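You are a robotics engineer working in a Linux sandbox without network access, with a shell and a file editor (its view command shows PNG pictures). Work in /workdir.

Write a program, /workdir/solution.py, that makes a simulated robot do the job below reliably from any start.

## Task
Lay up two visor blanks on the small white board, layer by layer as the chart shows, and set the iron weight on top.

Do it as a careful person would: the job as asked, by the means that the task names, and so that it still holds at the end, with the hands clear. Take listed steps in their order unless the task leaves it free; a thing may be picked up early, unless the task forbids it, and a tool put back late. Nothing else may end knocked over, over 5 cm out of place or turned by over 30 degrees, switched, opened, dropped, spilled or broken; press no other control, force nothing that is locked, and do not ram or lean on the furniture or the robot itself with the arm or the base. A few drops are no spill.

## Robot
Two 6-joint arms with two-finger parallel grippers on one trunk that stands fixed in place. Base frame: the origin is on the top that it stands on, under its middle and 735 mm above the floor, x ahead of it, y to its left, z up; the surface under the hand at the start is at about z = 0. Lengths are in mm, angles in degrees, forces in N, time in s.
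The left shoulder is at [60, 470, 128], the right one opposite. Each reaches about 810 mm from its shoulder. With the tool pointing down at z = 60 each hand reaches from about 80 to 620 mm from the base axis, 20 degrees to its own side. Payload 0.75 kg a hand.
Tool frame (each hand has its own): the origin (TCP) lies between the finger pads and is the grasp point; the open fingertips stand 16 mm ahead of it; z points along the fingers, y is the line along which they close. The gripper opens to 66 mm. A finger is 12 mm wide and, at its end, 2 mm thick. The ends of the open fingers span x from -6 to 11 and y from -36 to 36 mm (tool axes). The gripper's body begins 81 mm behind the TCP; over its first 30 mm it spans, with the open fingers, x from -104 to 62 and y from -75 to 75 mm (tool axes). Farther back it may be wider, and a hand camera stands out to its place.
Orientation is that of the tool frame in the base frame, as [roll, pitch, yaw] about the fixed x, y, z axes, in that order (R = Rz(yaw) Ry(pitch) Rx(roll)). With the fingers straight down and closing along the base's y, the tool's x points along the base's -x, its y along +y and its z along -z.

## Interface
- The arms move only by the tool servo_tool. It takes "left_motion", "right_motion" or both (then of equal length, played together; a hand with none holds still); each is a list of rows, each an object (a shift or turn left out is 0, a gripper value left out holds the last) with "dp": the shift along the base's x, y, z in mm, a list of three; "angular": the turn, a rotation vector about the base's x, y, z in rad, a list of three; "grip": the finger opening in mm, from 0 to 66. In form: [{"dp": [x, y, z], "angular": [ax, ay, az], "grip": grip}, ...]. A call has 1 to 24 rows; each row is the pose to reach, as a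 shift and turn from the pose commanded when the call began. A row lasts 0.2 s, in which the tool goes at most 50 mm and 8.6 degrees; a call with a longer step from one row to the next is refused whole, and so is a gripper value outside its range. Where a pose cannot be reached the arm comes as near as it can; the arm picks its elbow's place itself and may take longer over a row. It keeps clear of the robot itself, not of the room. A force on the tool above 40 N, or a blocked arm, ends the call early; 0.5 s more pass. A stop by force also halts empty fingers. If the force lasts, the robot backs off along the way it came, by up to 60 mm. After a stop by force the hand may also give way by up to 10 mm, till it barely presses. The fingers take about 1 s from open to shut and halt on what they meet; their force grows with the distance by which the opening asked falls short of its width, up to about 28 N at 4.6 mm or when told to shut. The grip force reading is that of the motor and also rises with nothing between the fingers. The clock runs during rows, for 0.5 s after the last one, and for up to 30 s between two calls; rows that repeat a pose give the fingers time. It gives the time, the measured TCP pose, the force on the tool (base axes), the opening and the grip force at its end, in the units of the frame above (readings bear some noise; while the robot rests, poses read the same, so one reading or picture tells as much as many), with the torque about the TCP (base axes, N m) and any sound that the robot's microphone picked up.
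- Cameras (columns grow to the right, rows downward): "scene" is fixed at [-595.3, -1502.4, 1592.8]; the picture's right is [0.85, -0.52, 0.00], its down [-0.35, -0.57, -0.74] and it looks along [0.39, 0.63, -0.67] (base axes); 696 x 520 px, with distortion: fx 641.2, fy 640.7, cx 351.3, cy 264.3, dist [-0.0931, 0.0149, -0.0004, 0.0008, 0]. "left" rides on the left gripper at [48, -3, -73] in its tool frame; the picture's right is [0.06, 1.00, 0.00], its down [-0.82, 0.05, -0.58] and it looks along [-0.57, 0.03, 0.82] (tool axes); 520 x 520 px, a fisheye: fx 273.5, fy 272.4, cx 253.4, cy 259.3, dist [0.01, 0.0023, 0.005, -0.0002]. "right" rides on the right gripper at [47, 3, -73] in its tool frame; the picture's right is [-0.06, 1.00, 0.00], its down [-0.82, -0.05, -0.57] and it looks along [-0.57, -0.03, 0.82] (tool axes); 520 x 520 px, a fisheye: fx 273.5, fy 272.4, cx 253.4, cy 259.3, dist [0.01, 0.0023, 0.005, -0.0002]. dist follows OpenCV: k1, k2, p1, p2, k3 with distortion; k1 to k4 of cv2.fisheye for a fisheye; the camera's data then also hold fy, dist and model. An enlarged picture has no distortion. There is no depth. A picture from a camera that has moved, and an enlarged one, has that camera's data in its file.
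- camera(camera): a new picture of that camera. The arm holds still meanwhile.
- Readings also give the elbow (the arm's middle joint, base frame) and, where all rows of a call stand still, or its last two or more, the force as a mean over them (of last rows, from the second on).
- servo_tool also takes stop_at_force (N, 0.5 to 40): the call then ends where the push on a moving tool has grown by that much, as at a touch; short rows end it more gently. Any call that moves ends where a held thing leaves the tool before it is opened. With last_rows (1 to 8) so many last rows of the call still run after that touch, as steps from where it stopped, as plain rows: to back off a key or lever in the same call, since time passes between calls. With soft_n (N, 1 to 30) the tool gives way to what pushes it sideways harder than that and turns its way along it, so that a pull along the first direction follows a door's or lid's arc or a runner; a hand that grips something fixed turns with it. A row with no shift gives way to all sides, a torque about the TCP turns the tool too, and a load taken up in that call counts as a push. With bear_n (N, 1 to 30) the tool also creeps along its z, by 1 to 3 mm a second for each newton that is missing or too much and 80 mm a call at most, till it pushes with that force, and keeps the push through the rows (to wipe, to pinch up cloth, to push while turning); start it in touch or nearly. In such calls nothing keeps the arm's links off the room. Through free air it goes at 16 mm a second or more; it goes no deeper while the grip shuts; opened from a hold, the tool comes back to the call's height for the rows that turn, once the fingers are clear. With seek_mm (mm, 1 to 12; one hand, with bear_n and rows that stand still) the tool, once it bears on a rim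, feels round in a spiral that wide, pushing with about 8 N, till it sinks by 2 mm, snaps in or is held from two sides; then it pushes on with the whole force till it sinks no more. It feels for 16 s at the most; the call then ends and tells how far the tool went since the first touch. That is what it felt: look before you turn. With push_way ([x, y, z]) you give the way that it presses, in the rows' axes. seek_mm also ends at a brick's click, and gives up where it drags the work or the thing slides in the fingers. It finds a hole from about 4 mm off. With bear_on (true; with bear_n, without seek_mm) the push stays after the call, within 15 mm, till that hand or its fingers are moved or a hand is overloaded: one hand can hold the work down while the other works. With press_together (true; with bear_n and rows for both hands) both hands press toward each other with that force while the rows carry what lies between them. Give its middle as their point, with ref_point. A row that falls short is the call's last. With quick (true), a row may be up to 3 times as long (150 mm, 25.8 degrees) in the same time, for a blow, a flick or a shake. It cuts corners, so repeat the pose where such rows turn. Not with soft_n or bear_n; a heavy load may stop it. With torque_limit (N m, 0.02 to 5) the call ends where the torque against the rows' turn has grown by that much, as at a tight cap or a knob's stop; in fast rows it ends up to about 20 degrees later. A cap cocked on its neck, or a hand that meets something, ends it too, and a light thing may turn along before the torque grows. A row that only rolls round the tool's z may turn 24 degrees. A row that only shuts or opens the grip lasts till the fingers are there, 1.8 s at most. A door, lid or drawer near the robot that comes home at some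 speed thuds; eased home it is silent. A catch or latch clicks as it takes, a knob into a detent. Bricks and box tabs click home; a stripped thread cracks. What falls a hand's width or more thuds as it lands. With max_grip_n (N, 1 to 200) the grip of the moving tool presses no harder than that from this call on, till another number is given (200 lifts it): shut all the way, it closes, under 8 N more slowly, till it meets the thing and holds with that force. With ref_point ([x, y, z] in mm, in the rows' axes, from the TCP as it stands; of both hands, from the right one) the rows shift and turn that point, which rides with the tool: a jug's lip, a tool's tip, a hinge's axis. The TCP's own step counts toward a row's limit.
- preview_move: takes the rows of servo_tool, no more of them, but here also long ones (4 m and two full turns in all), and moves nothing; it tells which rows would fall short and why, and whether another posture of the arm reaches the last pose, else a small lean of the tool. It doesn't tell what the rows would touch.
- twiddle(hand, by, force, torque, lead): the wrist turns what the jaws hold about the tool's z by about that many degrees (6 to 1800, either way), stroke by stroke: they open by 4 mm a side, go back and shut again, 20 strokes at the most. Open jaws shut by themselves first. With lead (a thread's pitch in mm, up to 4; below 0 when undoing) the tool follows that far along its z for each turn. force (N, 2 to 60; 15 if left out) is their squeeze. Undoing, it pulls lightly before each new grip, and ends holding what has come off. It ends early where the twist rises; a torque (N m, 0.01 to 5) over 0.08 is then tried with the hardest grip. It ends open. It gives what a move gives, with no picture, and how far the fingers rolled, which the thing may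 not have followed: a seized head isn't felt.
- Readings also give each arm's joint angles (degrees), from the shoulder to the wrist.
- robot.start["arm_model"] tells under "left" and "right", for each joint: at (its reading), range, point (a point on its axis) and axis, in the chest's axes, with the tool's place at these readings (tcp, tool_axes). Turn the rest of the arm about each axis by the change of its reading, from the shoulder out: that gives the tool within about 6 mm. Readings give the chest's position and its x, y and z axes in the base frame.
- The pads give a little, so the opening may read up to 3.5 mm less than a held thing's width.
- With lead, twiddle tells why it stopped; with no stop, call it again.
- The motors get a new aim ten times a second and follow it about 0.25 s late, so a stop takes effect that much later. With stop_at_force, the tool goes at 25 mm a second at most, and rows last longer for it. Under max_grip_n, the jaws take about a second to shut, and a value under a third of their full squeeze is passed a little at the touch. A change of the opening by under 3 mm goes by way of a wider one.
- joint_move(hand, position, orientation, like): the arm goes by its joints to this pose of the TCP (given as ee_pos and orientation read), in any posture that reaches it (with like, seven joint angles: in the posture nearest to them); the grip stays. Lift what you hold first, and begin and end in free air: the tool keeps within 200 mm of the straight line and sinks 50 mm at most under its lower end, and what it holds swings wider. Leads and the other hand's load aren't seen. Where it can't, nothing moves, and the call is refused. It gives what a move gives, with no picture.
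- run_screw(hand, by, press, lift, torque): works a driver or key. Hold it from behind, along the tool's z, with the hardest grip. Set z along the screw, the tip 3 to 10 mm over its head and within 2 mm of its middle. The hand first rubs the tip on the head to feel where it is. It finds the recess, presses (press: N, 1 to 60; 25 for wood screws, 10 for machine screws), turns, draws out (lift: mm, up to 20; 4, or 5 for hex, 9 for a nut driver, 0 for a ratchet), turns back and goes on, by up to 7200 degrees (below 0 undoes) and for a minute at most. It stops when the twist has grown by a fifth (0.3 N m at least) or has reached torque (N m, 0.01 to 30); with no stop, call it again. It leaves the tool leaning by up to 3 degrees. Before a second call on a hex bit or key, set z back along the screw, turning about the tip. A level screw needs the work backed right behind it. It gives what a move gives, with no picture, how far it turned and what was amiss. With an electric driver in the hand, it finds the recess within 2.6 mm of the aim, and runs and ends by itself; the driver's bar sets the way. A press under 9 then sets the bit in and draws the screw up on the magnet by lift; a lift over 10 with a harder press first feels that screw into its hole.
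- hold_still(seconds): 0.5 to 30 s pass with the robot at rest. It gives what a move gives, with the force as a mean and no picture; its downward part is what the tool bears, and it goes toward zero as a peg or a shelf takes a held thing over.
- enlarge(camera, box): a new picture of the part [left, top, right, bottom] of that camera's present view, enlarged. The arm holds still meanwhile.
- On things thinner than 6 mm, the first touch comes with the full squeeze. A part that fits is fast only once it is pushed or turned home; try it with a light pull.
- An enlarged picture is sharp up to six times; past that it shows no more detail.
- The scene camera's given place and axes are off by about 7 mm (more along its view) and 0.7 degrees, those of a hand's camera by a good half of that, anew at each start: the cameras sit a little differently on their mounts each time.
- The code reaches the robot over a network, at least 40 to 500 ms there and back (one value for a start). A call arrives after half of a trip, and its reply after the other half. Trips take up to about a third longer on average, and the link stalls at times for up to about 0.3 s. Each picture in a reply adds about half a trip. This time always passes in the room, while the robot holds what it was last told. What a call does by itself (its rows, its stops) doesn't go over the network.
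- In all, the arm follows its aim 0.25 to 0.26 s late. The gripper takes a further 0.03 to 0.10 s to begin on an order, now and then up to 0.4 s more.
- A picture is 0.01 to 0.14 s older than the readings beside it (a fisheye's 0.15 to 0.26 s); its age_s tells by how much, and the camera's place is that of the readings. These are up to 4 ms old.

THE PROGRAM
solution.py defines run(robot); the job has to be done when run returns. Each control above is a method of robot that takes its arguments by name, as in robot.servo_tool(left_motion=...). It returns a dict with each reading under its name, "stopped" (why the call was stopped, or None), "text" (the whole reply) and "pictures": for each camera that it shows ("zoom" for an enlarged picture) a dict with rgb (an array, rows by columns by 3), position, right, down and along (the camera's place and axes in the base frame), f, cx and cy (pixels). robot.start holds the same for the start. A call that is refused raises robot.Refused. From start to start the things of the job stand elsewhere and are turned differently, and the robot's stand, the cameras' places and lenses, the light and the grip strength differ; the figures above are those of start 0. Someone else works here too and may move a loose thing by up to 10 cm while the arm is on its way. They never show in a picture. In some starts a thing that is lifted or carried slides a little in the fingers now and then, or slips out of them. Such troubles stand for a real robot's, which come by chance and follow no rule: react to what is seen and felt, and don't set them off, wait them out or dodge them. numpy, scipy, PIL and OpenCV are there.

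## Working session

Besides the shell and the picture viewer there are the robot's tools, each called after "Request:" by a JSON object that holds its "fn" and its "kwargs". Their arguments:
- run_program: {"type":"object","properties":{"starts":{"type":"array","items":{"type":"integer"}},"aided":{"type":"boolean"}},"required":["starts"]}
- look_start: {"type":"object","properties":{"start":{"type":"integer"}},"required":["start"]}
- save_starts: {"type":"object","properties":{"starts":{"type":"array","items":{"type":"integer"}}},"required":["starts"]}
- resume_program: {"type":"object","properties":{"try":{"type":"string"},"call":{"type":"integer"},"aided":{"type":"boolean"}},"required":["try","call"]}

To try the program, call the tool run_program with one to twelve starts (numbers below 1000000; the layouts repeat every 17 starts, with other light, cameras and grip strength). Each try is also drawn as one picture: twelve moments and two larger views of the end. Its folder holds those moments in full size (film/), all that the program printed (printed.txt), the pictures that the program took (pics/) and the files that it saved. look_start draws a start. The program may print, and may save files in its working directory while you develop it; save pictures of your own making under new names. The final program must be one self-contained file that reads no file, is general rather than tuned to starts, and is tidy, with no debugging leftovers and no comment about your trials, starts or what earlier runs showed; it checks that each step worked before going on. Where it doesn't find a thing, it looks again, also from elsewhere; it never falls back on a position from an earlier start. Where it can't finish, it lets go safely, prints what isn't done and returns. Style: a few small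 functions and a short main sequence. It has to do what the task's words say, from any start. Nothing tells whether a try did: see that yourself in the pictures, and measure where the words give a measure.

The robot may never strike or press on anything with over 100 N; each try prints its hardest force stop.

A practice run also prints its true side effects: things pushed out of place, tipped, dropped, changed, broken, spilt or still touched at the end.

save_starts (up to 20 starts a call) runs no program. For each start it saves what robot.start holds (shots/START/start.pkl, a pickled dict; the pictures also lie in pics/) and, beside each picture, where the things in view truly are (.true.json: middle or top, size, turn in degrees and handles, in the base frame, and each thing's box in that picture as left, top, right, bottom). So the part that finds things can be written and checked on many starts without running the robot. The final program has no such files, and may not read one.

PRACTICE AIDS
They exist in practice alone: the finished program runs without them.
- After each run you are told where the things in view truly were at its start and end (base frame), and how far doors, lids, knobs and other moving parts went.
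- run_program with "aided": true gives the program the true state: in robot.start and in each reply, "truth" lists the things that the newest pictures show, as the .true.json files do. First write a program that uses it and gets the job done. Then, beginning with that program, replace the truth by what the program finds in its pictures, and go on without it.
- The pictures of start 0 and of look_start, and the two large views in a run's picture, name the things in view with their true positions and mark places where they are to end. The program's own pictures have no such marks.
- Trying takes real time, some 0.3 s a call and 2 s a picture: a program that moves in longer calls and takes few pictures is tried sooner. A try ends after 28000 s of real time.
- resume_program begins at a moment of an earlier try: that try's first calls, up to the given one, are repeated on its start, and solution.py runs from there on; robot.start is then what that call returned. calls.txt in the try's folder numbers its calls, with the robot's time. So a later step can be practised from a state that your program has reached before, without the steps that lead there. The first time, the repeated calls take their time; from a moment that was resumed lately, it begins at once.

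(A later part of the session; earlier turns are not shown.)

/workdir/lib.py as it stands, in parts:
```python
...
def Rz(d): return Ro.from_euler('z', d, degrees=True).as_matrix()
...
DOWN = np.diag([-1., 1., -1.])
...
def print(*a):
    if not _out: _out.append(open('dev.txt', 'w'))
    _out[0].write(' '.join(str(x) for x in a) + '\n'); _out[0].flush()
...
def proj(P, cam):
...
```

Request:
{"fn": "run_program", "kwargs": {"starts": [8,5,11], "aided": true}}

```text
start 8: the program ran to its end; ended at 81 s after 71 calls; force stops 0; side effects: none; picture: runs/006_start8/film.png
truly, at the start (base frame, mm): sheath piece middle [255.0, 295.0, 7.0], its own corners [[305.0, 226.0, 12.0], [305.0, 365.0, 12.0], [207.0, 366.0, 1.0], [206.0, 224.0, 1.0]], 100% lying open; sheath piece middle [255.0, 465.0, 7.0], its own corners [[305.0, 395.0, 12.0], [304.0, 535.0, 12.0], [205.0, 535.0, 1.0], [204.0, 394.0, 1.0]], 100% lying open; sheath piece middle [395.0, 295.0, 7.0], its own corners [[445.0, 224.0, 12.0], [443.0, 365.0, 12.0], [346.0, 365.0, 1.0], [346.0, 225.0, 1.0]], 100% lying open; sheath piece middle [394.0, 465.0, 7.0], its own corners [[445.0, 395.0, 12.0], [444.0, 535.0, 12.0], [344.0, 536.0, 1.0], [344.0, 395.0, 1.0]], 100% lying open; fibre pad middle [430.0, 160.0, 7.0]; fibre pad middle [430.0, 65.0, 7.0]; fibre pad middle [430.0, -30.0, 7.0]; fibre pad middle [405.0, -126.0, 7.0]; blue parting plate middle [148.0, -146.0, 11.0], turned -72.0 degrees; red press plate middle [467.0, -332.0, 13.0], turned -107.0 degrees; iron weight middle [197.0, -320.0, 23.0], turned 147.0 degrees; small white board middle [245.0, 98.0, 8.0], turned -92.0 degrees; layer chart middle [592.0, 62.0, 133.0], turned -92.0 degrees
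truly, at the end (base frame, mm): sheath piece middle [255.0, 295.0, 7.0], its own corners [[305.0, 226.0, 12.0], [305.0, 365.0, 12.0], [207.0, 366.0, 1.0], [206.0, 224.0, 1.0]], 100% lying open; sheath piece middle [255.0, 465.0, 7.0], its own corners [[305.0, 395.0, 12.0], [304.0, 535.0, 12.0], [205.0, 535.0, 1.0], [204.0, 394.0, 1.0]], 100% lying open; sheath piece middle [394.0, 289.0, 7.0], its own corners [[451.0, 223.0, 13.0], [436.0, 363.0, 11.0], [339.0, 353.0, 1.0], [353.0, 215.0, 1.0]], 100% lying open; sheath piece middle [385.0, 432.0, 6.0], its own corners [[442.0, 368.0, 12.0], [427.0, 506.0, 10.0], [326.0, 496.0, 1.0], [342.0, 356.0, 1.0]], 100% lying open; fibre pad middle [430.0, 160.0, 7.0]; fibre pad middle [430.0, 65.0, 7.0]; fibre pad middle [430.0, -30.0, 7.0]; fibre pad middle [405.0, -126.0, 7.0]; blue parting plate middle [148.0, -146.0, 11.0], turned -72.0 degrees; red press plate middle [467.0, -332.0, 13.0], turned -107.0 degrees; iron weight middle [234.0, -408.0, 23.0], turned 150.0 degrees; small white board middle [245.0, 98.0, 8.0], turned -92.0 degrees; layer chart middle [592.0, 62.0, 133.0], turned -92.0 degrees

start 5: the program ran to its end; ended at 107 s after 71 calls; force stops 0; side effects: none; picture: runs/006_start5/film.png
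truly, at the start (base frame, mm): sheath piece middle [255.0, 245.0, 7.0], its own corners [[305.0, 176.0, 12.0], [305.0, 315.0, 12.0], [207.0, 316.0, 1.0], [206.0, 174.0, 1.0]], 100% lying open; sheath piece middle [255.0, 415.0, 7.0], its own corners [[305.0, 345.0, 12.0], [304.0, 485.0, 12.0], [205.0, 485.0, 1.0], [204.0, 344.0, 1.0]], 100% lying open; sheath piece middle [395.0, 245.0, 7.0], its own corners [[445.0, 174.0, 12.0], [443.0, 314.0, 12.0], [346.0, 314.0, 1.0], [346.0, 175.0, 1.0]], 100% lying open; sheath piece middle [395.0, 415.0, 7.0], its own corners [[445.0, 345.0, 12.0], [444.0, 484.0, 12.0], [344.0, 486.0, 1.0], [344.0, 345.0, 1.0]], 100% lying open; fibre pad middle [430.0, 110.0, 7.0]; fibre pad middle [430.0, 15.0, 7.0]; fibre pad middle [430.0, -80.0, 7.0]; fibre pad middle [405.0, -176.0, 7.0]; blue parting plate middle [264.0, -187.0, 11.0], turned -102.0 degrees; red press plate middle [262.0, -453.0, 13.0], turned 91.0 degrees; iron weight middle [142.0, -336.0, 23.0], turned 93.0 degrees; small white board middle [227.0, 31.0, 8.0], turned -164.0 degrees; layer chart middle [593.0, 53.0, 133.0], turned -93.0 degrees
truly, at the end (base frame, mm): sheath piece middle [255.0, 245.0, 7.0], its own corners [[305.0, 176.0, 12.0], [305.0, 315.0, 12.0], [207.0, 316.0, 1.0], [206.0, 174.0, 1.0]], 100% lying open; sheath piece middle [255.0, 415.0, 7.0], its own corners [[305.0, 345.0, 12.0], [304.0, 485.0, 12.0], [205.0, 485.0, 1.0], [204.0, 344.0, 1.0]], 100% lying open; sheath piece middle [395.0, 245.0, 7.0], its own corners [[445.0, 174.0, 12.0], [443.0, 314.0, 12.0], [346.0, 314.0, 1.0], [346.0, 175.0, 1.0]], 100% lying open; sheath piece middle [395.0, 415.0, 7.0], its own corners [[445.0, 345.0, 12.0], [444.0, 484.0, 12.0], [344.0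, 486.0, 1.0], [344.0, 345.0, 1.0]], 100% lying open; fibre pad middle [430.0, 110.0, 7.0]; fibre pad middle [430.0, 15.0, 7.0]; fibre pad middle [430.0, -80.0, 7.0]; fibre pad middle [405.0, -176.0, 7.0]; blue parting plate middle [264.0, -187.0, 11.0], turned -102.0 degrees; red press plate middle [262.0, -453.0, 13.0], turned 91.0 degrees; iron weight middle [142.0, -336.0, 23.0], turned 93.0 degrees; small white board middle [227.0, 31.0, 8.0], turned -164.0 degrees; layer chart middle [593.0, 53.0, 133.0], turned -93.0 degrees

start 11: the program ran to its end; ended at 111 s after 71 calls; force stops 0; side effects: none; picture: runs/006_start11/film.png
truly, at the start (base frame, mm): sheath piece middle [255.0, 245.0, 7.0], its own corners [[305.0, 176.0, 12.0], [305.0, 315.0, 12.0], [207.0, 316.0, 1.0], [206.0, 174.0, 1.0]], 100% lying open; sheath piece middle [255.0, 415.0, 7.0], its own corners [[305.0, 345.0, 12.0], [304.0, 485.0, 12.0], [205.0, 485.0, 1.0], [204.0, 344.0, 1.0]], 100% lying open; sheath piece middle [395.0, 245.0, 7.0], its own corners [[445.0, 174.0, 12.0], [443.0, 315.0, 12.0], [346.0, 315.0, 1.0], [346.0, 175.0, 1.0]], 100% lying open; sheath piece middle [395.0, 415.0, 7.0], its own corners [[445.0, 345.0, 12.0], [444.0, 485.0, 12.0], [344.0, 486.0, 1.0], [344.0, 345.0, 1.0]], 100% lying open; fibre pad middle [430.0, 110.0, 7.0]; fibre pad middle [430.0, 15.0, 7.0]; fibre pad middle [430.0, -80.0, 7.0]; fibre pad middle [405.0, -176.0, 7.0]; blue parting plate middle [194.0, -165.0, 11.0], turned 2.0 degrees; red press plate middle [417.0, -319.0, 13.0], turned 154.0 degrees; iron weight middle [197.0, -322.0, 23.0], turned 165.0 degrees; small white board middle [230.0, 36.0, 8.0], turned -101.0 degrees; layer chart middle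 [617.0, -32.0, 133.0], turned -90.0 degrees
truly, at the end (base frame, mm): sheath piece middle [255.0, 245.0, 7.0], its own corners [[305.0, 176.0, 12.0], [305.0, 315.0, 12.0], [207.0, 316.0, 1.0], [206.0, 174.0, 1.0]], 100% lying open; sheath piece middle [255.0, 415.0, 7.0], its own corners [[305.0, 345.0, 12.0], [304.0, 485.0, 12.0], [205.0, 485.0, 1.0], [204.0, 344.0, 1.0]], 100% lying open; sheath piece middle [395.0, 245.0, 7.0], its own corners [[445.0, 174.0, 12.0], [443.0, 315.0, 12.0], [346.0, 315.0, 1.0], [346.0, 175.0, 1.0]], 100% lying open; sheath piece middle [395.0, 415.0, 7.0], its own corners [[445.0, 345.0, 12.0], [444.0, 485.0, 12.0], [344.0, 486.0, 1.0], [344.0, 345.0, 1.0]], 100% lying open; fibre pad middle [430.0, 110.0, 7.0]; fibre pad middle [430.0, 15.0, 7.0]; fibre pad middle [430.0, -80.0, 7.0]; fibre pad middle [405.0, -176.0, 7.0]; blue parting plate middle [194.0, -165.0, 11.0], turned 2.0 degrees; red press plate middle [417.0, -319.0, 13.0], turned 154.0 degrees; iron weight middle [197.0, -322.0, 23.0], turned 165.0 degrees; small white board middle [230.0, 36.0, 8.0], turned -101.0 degrees; layer chart middle [617.0, -32.0, 133.0], turned -90.0 degrees
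```

```bash
cd /workdir; sed -n 12,23p runs/006_start8/dev.txt | cut -c1-220; python3 - <<'EOF'
import pickle,cv2,numpy as np
L=pickle.load(open('runs/006_start8/log.pkl','rb'))
ims=[cv2.resize(l['rep']['pictures'][l['side']]['rgb'][:,:,::-1],(330,330),interpolation=cv2.INTER_AREA) for l in L[9:24]]
for i,im in enumerate(ims): cv2.putText(im,str(i+9),(5,320),0,.6,(0,255,255),1)
cv2.imwrite('view/m.png',np.vstack([np.hstack(ims[r*5:r*5+5]) for r in range(3)]))
EOF
```

```text
 left t 25.1 cmd [305.  98. 150.] read [346.7 282.3 104.4] dR [  -2.9    1.6 -117.4] F [-7.1  4.  -1. ] w 65.9 gf 0.1 q [ 32.2   3.1   0.  110.5   1.7  68.7 -55.8] stop None []
 left t 27.4 cmd [300. 295. 150.] read [346.6 474.4 101.9] dR [  -2.7    3.1 -116.7] F [ 8.2 -0.4  0. ] w 65.9 gf 0.0 q [  -0.2   -5.9    0.   121.9   -1.1   67.3 -136.5] stop None []
 left t 29.1 cmd [300. 345. 110.] read [345.2 526.3  67.7] dR [  -2.1  -37.9 -110.6] F [-2.3 -1.7  1.6] w 65.9 gf 0.1 q [ -22.6    2.2    0.   122.3   18.3   66.6 -149. ] stop None []
 left t 30.6 cmd [300. 345.  80.] read [342.8 525.2  36. ] dR [ -2.1 -80.9 -83.8] F [-5.8 -4.3  0.7] w 65.9 gf 0.1 q [ -33.8   17.     0.   119.8   35.    76.6 -170. ] stop None []
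 left t 32.2 cmd [400. 355.  70.] read [425.  534.   28.7] dR [ -3.7 -79.3 -82.5] F [12.8  5.9  2.3] w 65.5 gf 0.0 q [ -28.5   29.2    0.   100.3   36.6   81.6 -160.5] stop stopped in row 3 (left hand): the arm was block
 left t 36.4 cmd [245. 168. 100.] read [241.3 171.3  95.5] dR [ 1.4  1.3 -1. ] F [ 3.2  0.6 -5.9] w 65.9 gf 0.1 q [ 36.4  -6.2   0.  143.   83.6  41.9 -30.6] stop None []
 left t 38.4 cmd [275. 158. 100.] read [271.3 161.2 101.6] dR [ 0.8  0.4 -0.1] F [-7.3  4.5 -0.1] w 65.9 gf 0.0 q [ 34.1  12.9   0.  110.1  45.5  74.6 -30.6] stop None []
 left t 40.7 cmd [310. 325.  80.] read [305.8 326.1  83.6] dR [ 0.5  0.2 -0.7] F [-8.8  2.2 -0.5] w 65.9 gf 0.0 q [ 21.4  17.7   0.  104.3  12.9  96.2 -72.2] stop None []
 left t 42.2 cmd [310. 465.  80.] read [308.6 463.   78. ] dR [ 0.1  1.6 -0.8] F [10.3 -0.2 -1.8] w 65.9 gf 0.0 q [  1.4  15.4   0.  110.1   0.3  96.1 -89.5] stop None []
 left t 44.1 cmd [300. 420. 200.] read [300.1 421.4 201. ] dR [ 0.5  1.3 -0.8] F [ 7.3 -0.6  3.1] w 65.9 gf 0.0 q [ 11.7 -20.4   0.  116.   -0.3  85.8 -79.1] stop None []
 left t 47.3 cmd [300. 420. 200.] read [297.9 420.8 201.9] dR [ 0.4  1.6 -1. ] F [ 0.2  0.2 -1.8] w 65.9 gf 0.1 q [ 11.8 -20.6   0.  116.   -0.1  86.3  10.7] stop None []
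 right t 49.2 cmd [ 188. -146.  170.] read [ 187.6 -150.5  172.9] dR [-0.1  0.2 -0.3] F [-2.3 -8.6 -2.9] w 65.9 gf 0.0 q [ 68.1  -1.8   0.  102.7   0.2  79.2  68.3] stop None []
```

View /workdir/view/m.png

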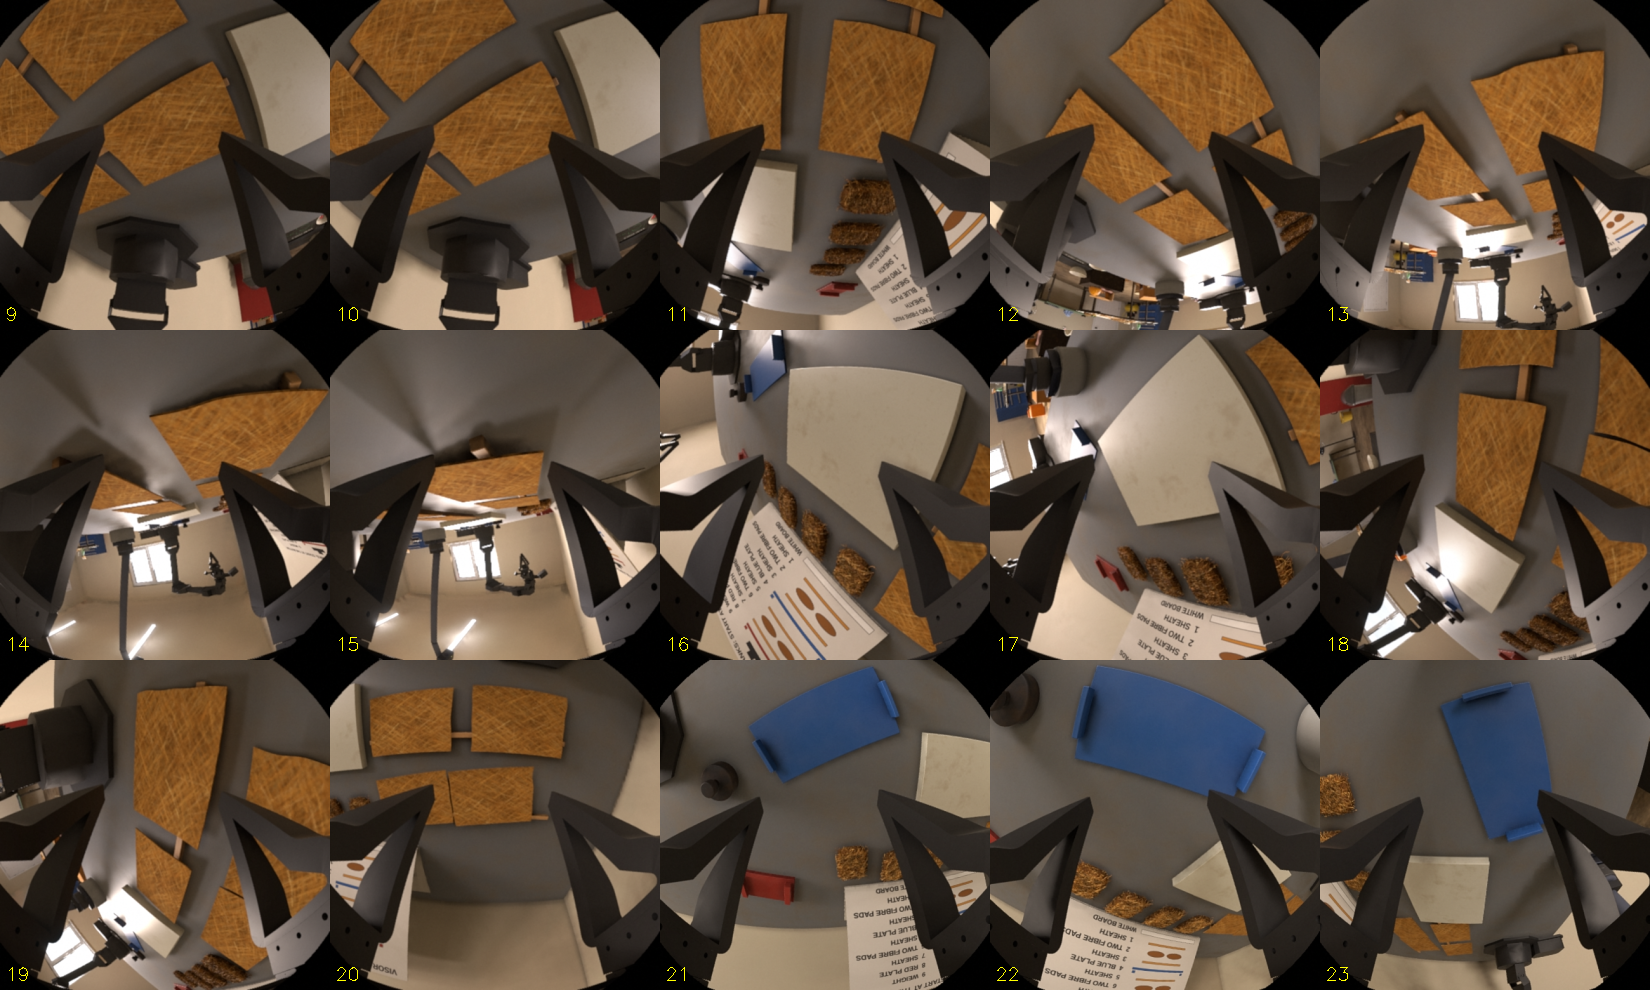

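```bash
cd /workdir; sed -n 6,11p runs/006_start8/dev.txt | cut -c1-200; echo; sed -n 6,22p runs/006_start5/dev.txt | cut -c1-200; python3 - <<'EOF'
import pickle,cv2,numpy as np
L=pickle.load(open('runs/006_start8/log.pkl','rb'))
for i in (6,7,8,9,15): print(i,[l for l in L[i]['last']['text'].split('\n') if not l.startswith(('left_','right_','chest','t:'))])
for i,l in enumerate(L): 
    w=[t['centre'] for t in l['rep']['truth'] if t['name']=='iron weight']
    if w: print(i,w[0][:2],end='; ')
EOF
```

```text
 left t 12.8 cmd [250. 345. 100.] read [250.2 346.8 101.1] dR [-0.2  1.4  0.6] F [ 6.9 -4.6  0. ] w 65.9 gf 0.1 q [ 32.1 -18.6   0.  134.5   1.   65.3 -57.8] stop None []
 left t 15.1 cmd [300. 295.  80.] read [294.5 299.8  81.8] dR [0.4 1.7 0.4] F [-6.   4.7  0.1] w 65.9 gf 0.1 q [  35.5   -4.5    0.   124.6    0.7   61.6 -104.5] stop None []
 left t 18.0 cmd [300. 295. 130.] read [295.1 297.8  96.1] dR [ 3.2 -0.2 87.8] F [ 0.6  0.8 -5.8] w 65.9 gf 0.1 q [  36.7   -4.8    0.   121.8   -0.7   65.8 -175.3] stop None []
 left t 18.8 cmd [245.  98. 150.] read [290.6 285.3 100.1] dR [  2.3  -2.5 144.7] F [-2.1  2.3 -3.5] w 65.9 gf 0.1 q [  39.5   -4.9    0.   121.    -1.3   66.1 -175.3] stop None []
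 left t 19.7 cmd [245.  98. 100.] read [289.7 283.5 100.4] dR [  -0.8    3.9 -171. ] F [-1.6  2.2 -2.3] w 65.9 gf 0.1 q [  40.1   -4.9    0.   121.    -1.6   66.1 -175.3] stop None []
 left t 20.6 cmd [245.  98. 150.] read [289.4 282.8 100.9] dR [   1.3    3.1 -116.6] F [ 0.2 -0.1 -3.2] w 65.9 gf 0.0 q [  40.5   -4.9    0.   120.9   -2.    66.1 -175.3] stop None []

 left t 16.1 cmd [250. 295. 100.] read [251.6 296.4 101.5] dR [0.1 1.9 0.5] F [ 7.2 -5.6 -0.9] w 66.1 gf 0.1 q [ 41.3 -12.2   0.  128.5   1.2  65.3 -48.8] stop None []
 left t 19.2 cmd [300. 245.  80.] read [296.8 249.6  83.8] dR [0.9 1.8 0.2] F [-5.   5.1 -1.1] w 66.1 gf 0.1 q [ 42.7   1.3   0.  117.2   0.5  63.3 -97.5] stop None []
 left t 22.9 cmd [300. 245. 130.] read [295.7 248.6  99.5] dR [ 3.7 -0.7 80.6] F [ 1.2  0.2 -4. ] w 66.1 gf 0.1 q [  43.8    0.8    0.   114.6   -1.1   67.8 -175.1] stop None []
 left t 24.4 cmd [227.  31. 150.] read [292.2 239.9 102.6] dR [  2.1  -3.2 138.6] F [-0.4  2.7 -6.5] w 66.1 gf 0.1 q [  45.7    0.7    0.   114.    -1.7   67.9 -175.1] stop None []
 left t 25.9 cmd [227.  31. 100.] read [291.7 238.1 103.9] dR [  -0.8    4.6 -176.5] F [-2.5  4.3 -4.6] w 66.1 gf 0.1 q [  46.     0.7    0.   113.7   -1.7   68.1 -175. ] stop None []
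 left t 27.5 cmd [227.  31. 150.] read [291.3 237.1 104.5] dR [   1.2    3.4 -122.2] F [-1.5  2.4 -3.7] w 66.1 gf 0.1 q [  46.2    0.7    0.   113.6   -1.8   68.1 -175.4] stop None []
 left t 32.5 cmd [287.  31. 150.] read [348.9 237.2 108.2] dR [  -2.8    2.  -123.4] F [-7.8  4.8 -1.8] w 66.1 gf 0.1 q [ 38.1   7.9   0.  103.5   1.5  71.1 -55.9] stop None []
 left t 35.5 cmd [300. 245. 150.] read [363.8 445.7 103.7] dR [  -2.7    3.4 -122.7] F [10.5 -0.6  0.6] w 66.1 gf 0.1 q [   5.3   -2.7    0.   117.8   -1.2   68.3 -137. ] stop None []
 left t 37.8 cmd [300. 295. 110.] read [365.7 497.4  73.1] dR [  -1.6  -39.7 -116.3] F [1.8 0.4 4.6] w 66.1 gf 0.1 q [ -16.3    2.8    0.   120.    19.1   66.  -148.9] stop None []
 left t 40.1 cmd [300. 295.  80.] read [363.9 486.9  50.2] dR [ -0.  -82.8 -92.7] F [-0.3 -2.8  1.5] w 66.1 gf 0.0 q [ -24.8   12.9    0.   119.9   36.    73.  -169.1] stop stopped in row 4 (left hand
 left t 44.9 cmd [400. 305.  70.] read [394.7 311.5  61.3] dR [ 0.   2.6 -1.5] F [-0.5  0.9 -3.1] w 66.1 gf 0.0 q [  2.9  13.1   0.  119.9  53.3  62.  -30.3] stop None []
 left t 47.8 cmd [227. 101. 100.] read [227.6 108.5  90.7] dR [ 1.1  2.  -1.3] F [ 5.3 -4.4 -4.1] w 66.1 gf 0.1 q [ 48.7   0.4   0.  136.6  92.4  34.3 -30.1] stop None []
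 left t 50.5 cmd [257.  91. 100.] read [255.1  98.2  98.4] dR [ 1.1  1.6 -0.5] F [-8.5  6.1 -0.4] w 66.1 gf 0.0 q [ 42.6  18.3   0.  102.9  48.3  71.9 -23.5] stop None []
 left t 53.3 cmd [310. 275.  80.] read [308.2 277.3  80.2] dR [ 1.3  0.9 -0.5] F [-4.2  1.1  0.7] w 66.1 gf 0.0 q [ 27.5  22.3   0.   98.2  16.5  97.3 -66.1] stop None []
 left t 55.4 cmd [310. 415.  80.] read [309.8 416.8  75.6] dR [ 1.3  2.3 -1. ] F [ 9.1 -2.1 -1.5] w 66.1 gf 0.1 q [  8.7  17.    0.  108.5   4.2  96.6 -83. ] stop None []
 left t 57.9 cmd [300. 420. 200.] read [303.  424.5 198.1] dR [ 1.6  2.  -0.3] F [8.2 0.1 3.9] w 66.1 gf 0.0 q [ 11.5 -19.3   0.  115.6  -1.2  86.  -78.6] stop None []
 left t 61.3 cmd [300. 420. 200.] read [301.6 423.2 198.7] dR [ 0.   2.4 -0.8] F [ 5.8 -1.6  1.9] w 66.1 gf 0.0 q [ 10.6 -19.5   0.  115.7   0.5  86.2   9.7] stop None []
6 ["left joints allow a turn about the tool's z of: [70.0, -280.0]"]
7 ['left hand out of reach, approached as far as the arm can: row 11 (row 11: joint 6 at its end (1 is at the shoulder); short by 2.0 mm and 4.0 degrees)', "left joints allow a turn about the tool's z of: [0.0, -350.0]"]
8 ['left hand out of reach, approached as far as the arm can: row 1 (row 1: joint 6 at its end (1 is at the shoulder); short by 9.0 mm and 4.0 degrees)', "left joints allow a turn about the tool's z of: [0.0, -350.0]"]
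9 ['left hand out of reach, approached as far as the arm can: row 1 (row 1: joint 6 at its end (1 is at the shoulder); short by 6.0 mm and 6.0 degrees)', "left joints allow a turn about the tool's z of: [0.0, -350.0]"]
15 ["left joints allow a turn about the tool's z of: [10.0, -330.0]", 'the left forearm leant on something, up to 20 N', 'stops so far: 1', 'stopped in row 3 (left hand): the arm was blocked (hand on something outside); the commanded pose is now the measured one']
0 [197.0, -320.0]; 1 [197.0, -320.0]; 2 [197.0, -320.0]; 3 [197.0, -320.0]; 4 [197.0, -320.0]; 5 [197.0, -320.0]; 6 [197.0, -320.0]; 7 [197.0, -320.0]; 8 [197.0, -320.0]; 9 [197.0, -320.0]; 10 [197.0, -320.0]; 11 [197.0, -320.0]; 12 [197.0, -320.0]; 13 [197.0, -320.0]; 14 [197.0, -320.0]; 15 [197.0, -320.0]; 16 [197.0, -320.0]; 17 [197.0, -320.0]; 18 [197.0, -320.0]; 19 [197.0, -320.0]; 20 [197.0, -320.0]; 21 [197.0, -320.0]; 22 [197.0, -320.0]; 23 [197.0, -320.0]; 24 [197.0, -320.0]; 25 [234.0, -408.0]; 26 [234.0, -408.0]; 27 [234.0, -408.0]; 28 [234.0, -408.0]; 29 [234.0, -408.0]; 30 [234.0, -408.0]; 31 [234.0, -408.0]; 32 [234.0, -408.0]; 33 [234.0, -408.0]; 34 [234.0, -408.0]; 35 [197.0, -320.0]; 
```

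```bash
cd /workdir; cat > an.py <<'EOF'
import numpy as np, pickle, json, cv2, glob
from scipy.spatial.transform import Rotation as Ro
np.set_printoptions(precision=2, suppress=True, linewidth=170)
from lib import proj, Rz, Rx, Ry, DOWN, tilted
def start(s):
    st=pickle.load(open(f'/workdir/shots/{s}/start.pkl','rb'))
    st['truth']=json.load(open(f'/workdir/shots/{s}/pics/000_scene.true.json'))['things']
    return st
EOF
python3 - <<'EOF'
from an import *
def lc(c):
    c=np.log(c+4.); return np.array([c[0]-c[1],c[2]-c[1],c.mean()])
for s in range(17):
    st=start(s)
    for side in ['left','right']:
        p=st['pictures'][side]; im=p['rgb'].astype(float)
        T={t['name']:t for t in st['truth'][::-1]}
        def col(P):
            u,v=proj(P,p)[0].astype(int)
            if not(8<u<512 and 8<v<200) or np.hypot(u-253,v-259)>290: return None
            return lc(np.median(im[v-4:v+5,u-4:u+5].reshape(-1,3),0))
        top=im[20:200,100:420].reshape(-1,3); l=np.log(top+4); u=l[:,0]-l[:,1]; v=l[:,2]-l[:,1]
        g=(abs(u)<.3)&(abs(v)<.3); gl=l.mean(1)[g]; 
        tb=lc(np.median(top[g][gl<np.percentile(gl,50)],0))
        out=f'{s} {side[0]} table {tb}'
        for n in ['sheath piece','fibre pad','small white board','blue parting plate','red press plate','iron weight']:
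            c=col(T[n]['centre'])
            if c is not None: out+=f' {n[:4]} {c-tb}'
        print(out)
EOF
```

```text
0 l table [ 0.1 -0.2  4.2] shea [ 0.3 -0.7  0.1] smal [-0.  -0.   0.8]
0 r table [ 0.1 -0.2  4.3] fibr [ 0.3 -0.7 -0.3] blue [-0.3  0.5  0. ]
1 l table [ 0.1 -0.2  4.3] shea [ 0.3 -0.7  0.1] smal [-0.  -0.   0.8]
1 r table [ 0.1 -0.1  4.6] smal [ 0.  -0.1  0.6] blue [-0.4  0.5  0. ] iron [ 0.   0.  -0.4]
2 l table [ 0.1 -0.1  4.4] shea [ 0.3 -0.8  0. ] smal [ 0.  -0.1  0.7]
2 r table [ 0.1 -0.1  4.4] shea [ 0.3 -0.7 -0.1] smal [ 0.  -0.1  0.5] blue [-0.2  0.4  0.2] iron [ 0.  -0.  -0.5]
3 l table [ 0.  -0.1  4.4] shea [ 0.3 -0.7  0.1] smal [-0.  -0.   0.8]
3 r table [ 0.1 -0.1  4.4] smal [ 0.  -0.1  0.6]
4 l table [ 0.1 -0.2  3.9] shea [ 0.3 -0.7  0.2] fibr [ 0.4 -0.8 -0.5] smal [-0.   0.   0.9]
4 r table [ 0.1 -0.2  4.5] smal [ 0.  -0.1  0.7] blue [-0.4  0.5 -0.1]
5 l table [ 0.1 -0.2  4.3] shea [ 0.3 -0.7  0.1] smal [-0.  -0.   0.7] blue [-0.4  0.5 -0.1]
5 r table [ 0.1 -0.1  4.3] smal [ 0.  -0.1  0.7] blue [-0.4  0.5 -0.1]
6 l table [ 0.1 -0.2  4.3] shea [ 0.3 -0.7  0.1] smal [-0.  -0.   0.7]
6 r table [ 0.1 -0.2  4.2] iron [ 0.   0.  -0.5]
7 l table [ 0.1 -0.2  4.5] shea [ 0.3 -0.7  0.1] smal [-0.  -0.   0.7]
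7 r table [ 0.1 -0.1  4.3] smal [ 0.  -0.1  0.7] blue [-0.4  0.5 -0.1] iron [ 0.1 -0.1 -0.9]
8 l table [ 0.1 -0.2  4.2] shea [ 0.3 -0.7  0.2] smal [-0.  -0.   0.8]
8 r table [ 0.1 -0.1  4.3] smal [ 0.  -0.1  0.6]
9 l table [ 0.1 -0.2  4.5] shea [ 0.3 -0.7  0.1] smal [-0.  -0.   0.8]
9 r table [ 0.1 -0.1  4.5] smal [ 0.  -0.1  0.6]
10 l table [-0.1 -0.1  4.2] shea [ 0.3 -0.7  0.3] fibr [ 0.3 -0.7 -0.3] smal [-0.  -0.   0.9]
10 r table [ 0.1 -0.1  4.6] shea [ 0.3 -0.7  0.1] smal [ 0.  -0.1  0.6] blue [-0.3  0.4  0.2] iron [-0.   0.   0.3]
11 l table [ 0.1 -0.1  4.5] shea [ 0.3 -0.7  0.1] smal [-0.  -0.   0.7]
11 r table [ 0.1 -0.1  4.5] shea [ 0.3 -0.7  0.1] smal [ 0.  -0.1  0.6] blue [-0.4  0.5  0. ] iron [ 0.   0.  -0.6]
12 l table [ 0.1 -0.1  4.8] shea [ 0.3 -0.7 -0. ] smal [-0.1 -0.1  0.7]
12 r table [ 0.1 -0.2  4.8] smal [-0.  -0.   0.6] iron [ 0.1 -0.1 -1.2]
13 l table [ 0.1 -0.1  4.4] shea [ 0.4 -0.8 -0.1]
13 r table [ 0.1 -0.1  4.5] blue [-0.3  0.4  0.2]
14 l table [ 0.1 -0.2  4.2] shea [ 0.3 -0.7  0.1] smal [-0.  -0.   0.8]
14 r table [ 0.1 -0.1  4.4] smal [-0.  -0.1  0.6]
15 l table [ 0.1 -0.2  4.1] shea [ 0.3 -0.7  0.2] smal [-0.  -0.   0.8]
15 r table [ 0.1 -0.1  4.2] smal [ 0.  -0.1  0.6]
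16 l table [ 0.1 -0.2  4. ] shea [ 0.3 -0.8  0.1] smal [-0.  -0.   0.8]
16 r table [ 0.1 -0.1  4.4] shea [ 0.3 -0.7 -0.1] smal [ 0.  -0.1  0.5]
```

```bash
cd /workdir; cat >> an.py <<'EOF'
from scipy.optimize import least_squares
from scipy.ndimage import map_coordinates
def feats(rgb):
    l=np.log(cv2.GaussianBlur(rgb.astype(np.float32),(0,0),0.8)+4)
    return dict(orange=l[...,0]-l[...,2], blue=l[...,2]-l[...,0], red=l[...,0]-l[...,1], white=l.mean(2))
def camT(p): 
    T=np.eye(4); T[:3,:3]=Ro.from_matrix(np.c_[p['right'],p['down'],p['along']]).as_matrix(); T[:3,3]=p['position']; return T
def withT(p,T): return dict(p,right=T[:3,0],down=T[:3,1],along=T[:3,2],position=T[:3,3])
def se3(x):
    T=np.eye(4); T[:3,:3]=Ro.from_rotvec(x[3:6]).as_matrix(); T[:3,3]=x[:3]; return T
def bump(T,x):
    U=T.copy(); U[:3,:3]=Ro.from_rotvec(x[3:6]).as_matrix()@T[:3,:3]; U[:3,3]+=x[:3]; return U
def rays(uv,p):
    uv=np.atleast_2d(uv); a=(uv[:,0]-p['cx'])/p['f']; b=(uv[:,1]-p['cy'])/p.get('fy',p['f']); r=np.hypot(a,b)+1e-9
    if p.get('model')=='fisheye':
        k=p['dist']; t=r.copy()
        for _ in range(6): t=r/(1+k[0]*t**2+k[1]*t**4+k[2]*t**6+k[3]*t**8)
        d=np.c_[a/r*np.sin(t),b/r*np.sin(t),np.cos(t)]
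    else:
        k=p.get('dist',[0,0]); s=np.ones_like(r)
        for _ in range(8): s=1/(1+k[0]*(r*s)**2+k[1]*(r*s)**4)
        d=np.c_[a*s,b*s,np.ones_like(a)]
    return d@np.array([p['right'],p['down'],p['along']])
def rect(c,yaw,a,b,z):
    return (np.array([[a,b,0],[-a,b,0],[-a,-b,0],[a,-b,0]])/2)@Rz(yaw).T+[c[0],c[1],z]
def outline(C,thick,cam,n=14,lo=.08):
    """silhouette samples of a slab with top corners C: points, outward dirs"""
    P=[];N=[];c=C.mean(0)
    for a,b in zip(C,np.roll(C,-1,0)):
        m=(a+b)/2-c; e=(b-a)/np.linalg.norm(b-a); m-=e*(m@e); m/=np.linalg.norm(m)
        pts=a+np.outer(np.linspace(lo,1-lo,n),b-a)
        if (cam['position']-a)@m>0: pts=pts-[0,0,thick]
        P.append(pts); N.append(np.c_[np.tile(m,(n,1)),np.tile(e,(n,1))])
    return np.vstack(P),np.vstack(N)
def fingers(rgb):
    m=np.zeros((520,520),np.uint8)
    cv2.fillPoly(m,[np.array([[0,245],[165,185],[200,195],[195,240],[140,440],[400,440],[310,240],[310,190],[345,185],[520,245],[520,520],[0,520]])],1)
    yy,xx=np.mgrid[:520,:520]; m[np.hypot(xx-253,yy-259)>290]=1
    return m
def find_edges(F,mask,cam,P,N,rng,minstep):
    uv=proj(P,cam); t=proj(P+N[:,3:],cam)-uv; n=np.c_[t[:,1],-t[:,0]]; n/=np.linalg.norm(n,axis=1)[:,None]
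    n*=np.sign(((proj(P+N[:,:3],cam)-uv)*n).sum(1))[:,None]
    s=np.arange(-rng-2,rng+2.01,.5); Q=uv[:,None]+s[None,:,None]*n[:,None]
    v=map_coordinates(F,[Q[...,1],Q[...,0]],order=1,mode='nearest'); bad=map_coordinates(mask,[Q[...,1],Q[...,0]],order=0,cval=1)>0
    g=v[:,:-4]-v[:,4:]; g[bad[:,:-4]|bad[:,4:]]=0; ss=s[2:-2]
    i=np.argmax(g*(1-.5*(ss/(rng+1))**2),1).clip(1,len(ss)-2); r=np.arange(len(P))
    a,b,c=g[r,i-1],g[r,i],g[r,i+1]; off=np.clip(.5*(a-c)/np.minimum(a-2*b+c,-1e-6),-1,1)*.5
    ok=(b>minstep)&~bad[:,len(s)//2]
    return P[ok],(uv+(ss[i]+off)[:,None]*n)[ok],n[ok]
def models(truth):
    M=[]
    for t in truth:
        if t['name']=='sheath piece': M.append(('orange',np.array(t['own_corners']),0.,.2))
        if t['name']=='small white board': M.append(('white',rect(t['centre'],t['yaw'],210,150,16),0.,.12))
        if t['name']=='blue parting plate': M.append(('blue',rect(t['centre'],t['yaw'],180,100,3),3.,.2))
        if t['name']=='red press plate': M.append(('red',rect(t['centre'],t['yaw'],140,100,8),8.,.2))
    return M
def truepose(p,truth,T0=None):
    F=feats(p['rgb']); mask=fingers(p['rgb']); T=camT(p) if T0 is None else T0; M=models(truth)
    for rng in (30,24,16,10,6,3,3):
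        cam=withT(p,T); E=[]
        for k,C,th,ms in M:
            if np.linalg.norm(C.mean(0)-cam['position'])>450: continue
            P,N=outline(C,th,cam); E.append(find_edges(F[k],mask,cam,P,N,rng,ms))
        P,uv,n=[np.vstack(e) for e in zip(*E)]
        f=lambda x: np.r_[((proj(P,withT(p,bump(T,x)))-uv)*n).sum(1),x[:3]/10,x[3:]/.1]
        r=least_squares(f,np.zeros(6),loss='cauchy',f_scale=max(rng/4,.6),x_scale=[1,1,1,.005,.005,.005]); T=bump(T,r.x)
    res=r.fun[:-6]; cov=np.linalg.inv(r.jac.T@r.jac)*.5
    return T,np.median(abs(res)),(abs(res)<1.5).sum(),np.sqrt(np.diag(cov)),(P,uv,n)
def draw(p,T,Cs,sc=1,col=(0,255,0),im=None):
    if im is None: im=cv2.resize(p['rgb'][:,:,::-1],None,fx=sc,fy=sc,interpolation=cv2.INTER_CUBIC)
    for C in Cs:
        for a,b in zip(C,np.roll(C,-1,0)):
            q=(proj(a+np.outer(np.linspace(0,1,12),b-a),withT(p,T))+.5)*sc-.5
            cv2.polylines(im,[np.round(q*16).astype(np.int32)],False,col,1,cv2.LINE_AA,4)
    return im
EOF
cat > a1.py <<'EOF'
from an import *
import sys
for run in sys.argv[1:]:
    L=pickle.load(open(f'runs/{run}/log.pkl','rb')); out=[]; ims=[]
    truth=L[-1]['rep']['truth']
    for i,l in enumerate(L[:-1]):
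        p=l['rep']['pictures'][l['side']]
        T,med,n,sd,E=truepose(p,l['rep']['truth']); T0=camT(p)
        dR=np.degrees(Ro.from_matrix(T[:3,:3]@T0[:3,:3].T).as_rotvec())
        q=np.array(l['last'][l['side']+'_joint angles'])
        print(i,l['side'][0],'dp',T[:3,3]-T0[:3,3],'dR',dR,'med %.2f n %d sd %.1f %.2f'%(med,n,sd[:3].max(),np.degrees(sd[3:].max())))
        out.append(dict(side=l['side'],q=q,T=T,T0=T0,n=n,med=med,sd=sd,last=l['last'],cp=l['cp'],cR=l['cR'],E=E))
        ims.append(cv2.resize(draw(p,T,[m[1] for m in models(l['rep']['truth'])]),(300,300),interpolation=cv2.INTER_AREA))
    pickle.dump(out,open(f'runs/{run}/poses.pkl','wb'))
    ims+= [ims[0]*0]*(-len(ims)%6)
    cv2.imwrite('view/m.png',np.vstack([np.hstack(ims[r:r+6]) for r in range(0,len(ims),6)]))
EOF
python3 a1.py 006_start8 006_start5 > /tmp/o.txt; python3 a1.py 006_start11
```

```text
0 r dp [16.5  1.4 -3.7] dR [-0.3  1.9 -3.8] med 0.35 n 84 sd 2.3 0.46
1 l dp [-0.9  0.6  2.9] dR [ 2.1 -1.4 -3. ] med 0.51 n 161 sd 1.1 0.21
2 l dp [-6.5  2.1  3.5] dR [ 2.2 -1.5 -3.5] med 0.56 n 120 sd 0.6 0.16
3 l dp [-5.9  3.1  3.4] dR [ 1.9 -1.4 -3.1] med 0.59 n 158 sd 1.0 0.22
4 l dp [-2.6 -7.6  3. ] dR [ 3.3  0.3 -3.5] med 0.69 n 71 sd 1.0 0.26
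5 l dp [4.5 5.  6.6] dR [ 1.7 -1.5 -3.8] med 0.57 n 123 sd 1.0 0.28
6 l dp [ 9.5 -0.1  6.8] dR [ 2.2 -0.5 -3.9] med 0.42 n 110 sd 0.4 0.12
7 l dp [ 6.9 -8.   2.6] dR [ 3.  -0.5 -3.9] med 0.54 n 120 sd 0.6 0.15
8 l dp [ 7.5 -8.1  2.6] dR [ 3.  -0.5 -3.8] med 0.47 n 126 sd 0.5 0.13
9 l dp [ 7.  -8.4  2.5] dR [ 3.  -0.6 -3.8] med 0.44 n 125 sd 0.5 0.13
10 l dp [ 7.4 -8.6  2.5] dR [ 3.1 -0.5 -3.8] med 0.46 n 125 sd 0.5 0.12
11 l dp [5.  3.5 7.5] dR [ 2.1 -0.8 -3.5] med 0.81 n 97 sd 0.7 0.19
12 l dp [ 7.1 -2.   6.7] dR [ 2.2  0.7 -3.7] med 0.31 n 97 sd 0.7 0.20
13 l dp [ 6.5 -0.1  1.9] dR [ 1.4  1.1 -4.5] med 0.29 n 109 sd 0.6 0.16
14 l dp [ 5.6 -0.5  0.1] dR [ 1.   0.4 -4.9] med 0.27 n 101 sd 0.6 0.17
15 l dp [ 9.6 -6.3 -2.3] dR [ 0.7  3.  -4.5] med 0.56 n 63 sd 0.8 0.24
16 l dp [-9.4  2.  -2. ] dR [ 1.2 -3.4 -3.5] med 0.51 n 74 sd 0.8 0.23
17 l dp [2.9 0.2 4.3] dR [ 2.  -1.9 -4.3] med 0.37 n 63 sd 2.0 0.60
18 l dp [6.8 3.9 6.2] dR [ 0.8 -0.8 -3.3] med 0.50 n 132 sd 0.7 0.24
19 l dp [5.9 4.5 8. ] dR [ 0.6 -0.4 -3.2] med 0.37 n 114 sd 0.7 0.20
20 l dp [-5.4  2.5  3.4] dR [ 2.  -0.8 -2.9] med 0.54 n 157 sd 1.6 0.30
21 r dp [17.4 -1.  -2.4] dR [ 0.4  2.2 -4. ] med 0.30 n 72 sd 0.9 0.21
22 r dp [ 4.9  6.8 -1.8] dR [-0.2  0.4 -4.1] med 0.15 n 45 sd 1.7 0.39
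23 r dp [-1.5  6.3 -2.2] dR [-0.3  0.3 -4. ] med 0.23 n 72 sd 1.3 0.27
24 r dp [ 21.9   6.  -13.8] dR [ 1.1  1.5 -3.1] med 0.20 n 52 sd 1.1 0.26
25 r dp [ 4.7  7.6 -9.1] dR [-2.   1.3 -3.6] med 0.19 n 36 sd 3.5 0.85
26 r dp [10.6  0.4 -4.1] dR [ 0.3  1.3 -3.6] med 0.16 n 49 sd 2.6 0.73
27 r dp [16.  -5.1 -4.5] dR [ 0.8  3.9 -3.4] med 0.16 n 38 sd 1.8 0.64
28 r dp [ 1.1  9.8 -3.1] dR [-1.   0.5 -3.7] med 0.14 n 45 sd 1.1 0.38
29 r dp [22.8 -4.7 17. ] dR [ 3.1  3.5 -5.3] med 0.26 n 52 sd 2.2 0.50
30 r dp [ 9.2  3.8 -0.6] dR [-0.4  0.2 -4.1] med 0.44 n 105 sd 1.2 0.31
31 r dp [6.5 7.1 0.7] dR [-0.3  0.6 -4. ] med 0.47 n 98 sd 0.9 0.26
32 r dp [-7.2  6.9  0.6] dR [-0.4 -1.  -4.1] med 0.26 n 80 sd 2.3 0.56
33 r dp [ 9.1 -2.6  0.1] dR [ 0.2  0.3 -4.1] med 0.49 n 83 sd 1.1 0.26
34 r dp [13.6  7.8 -0. ] dR [-0.8  1.4 -4.4] med 0.19 n 102 sd 1.2 0.24
```

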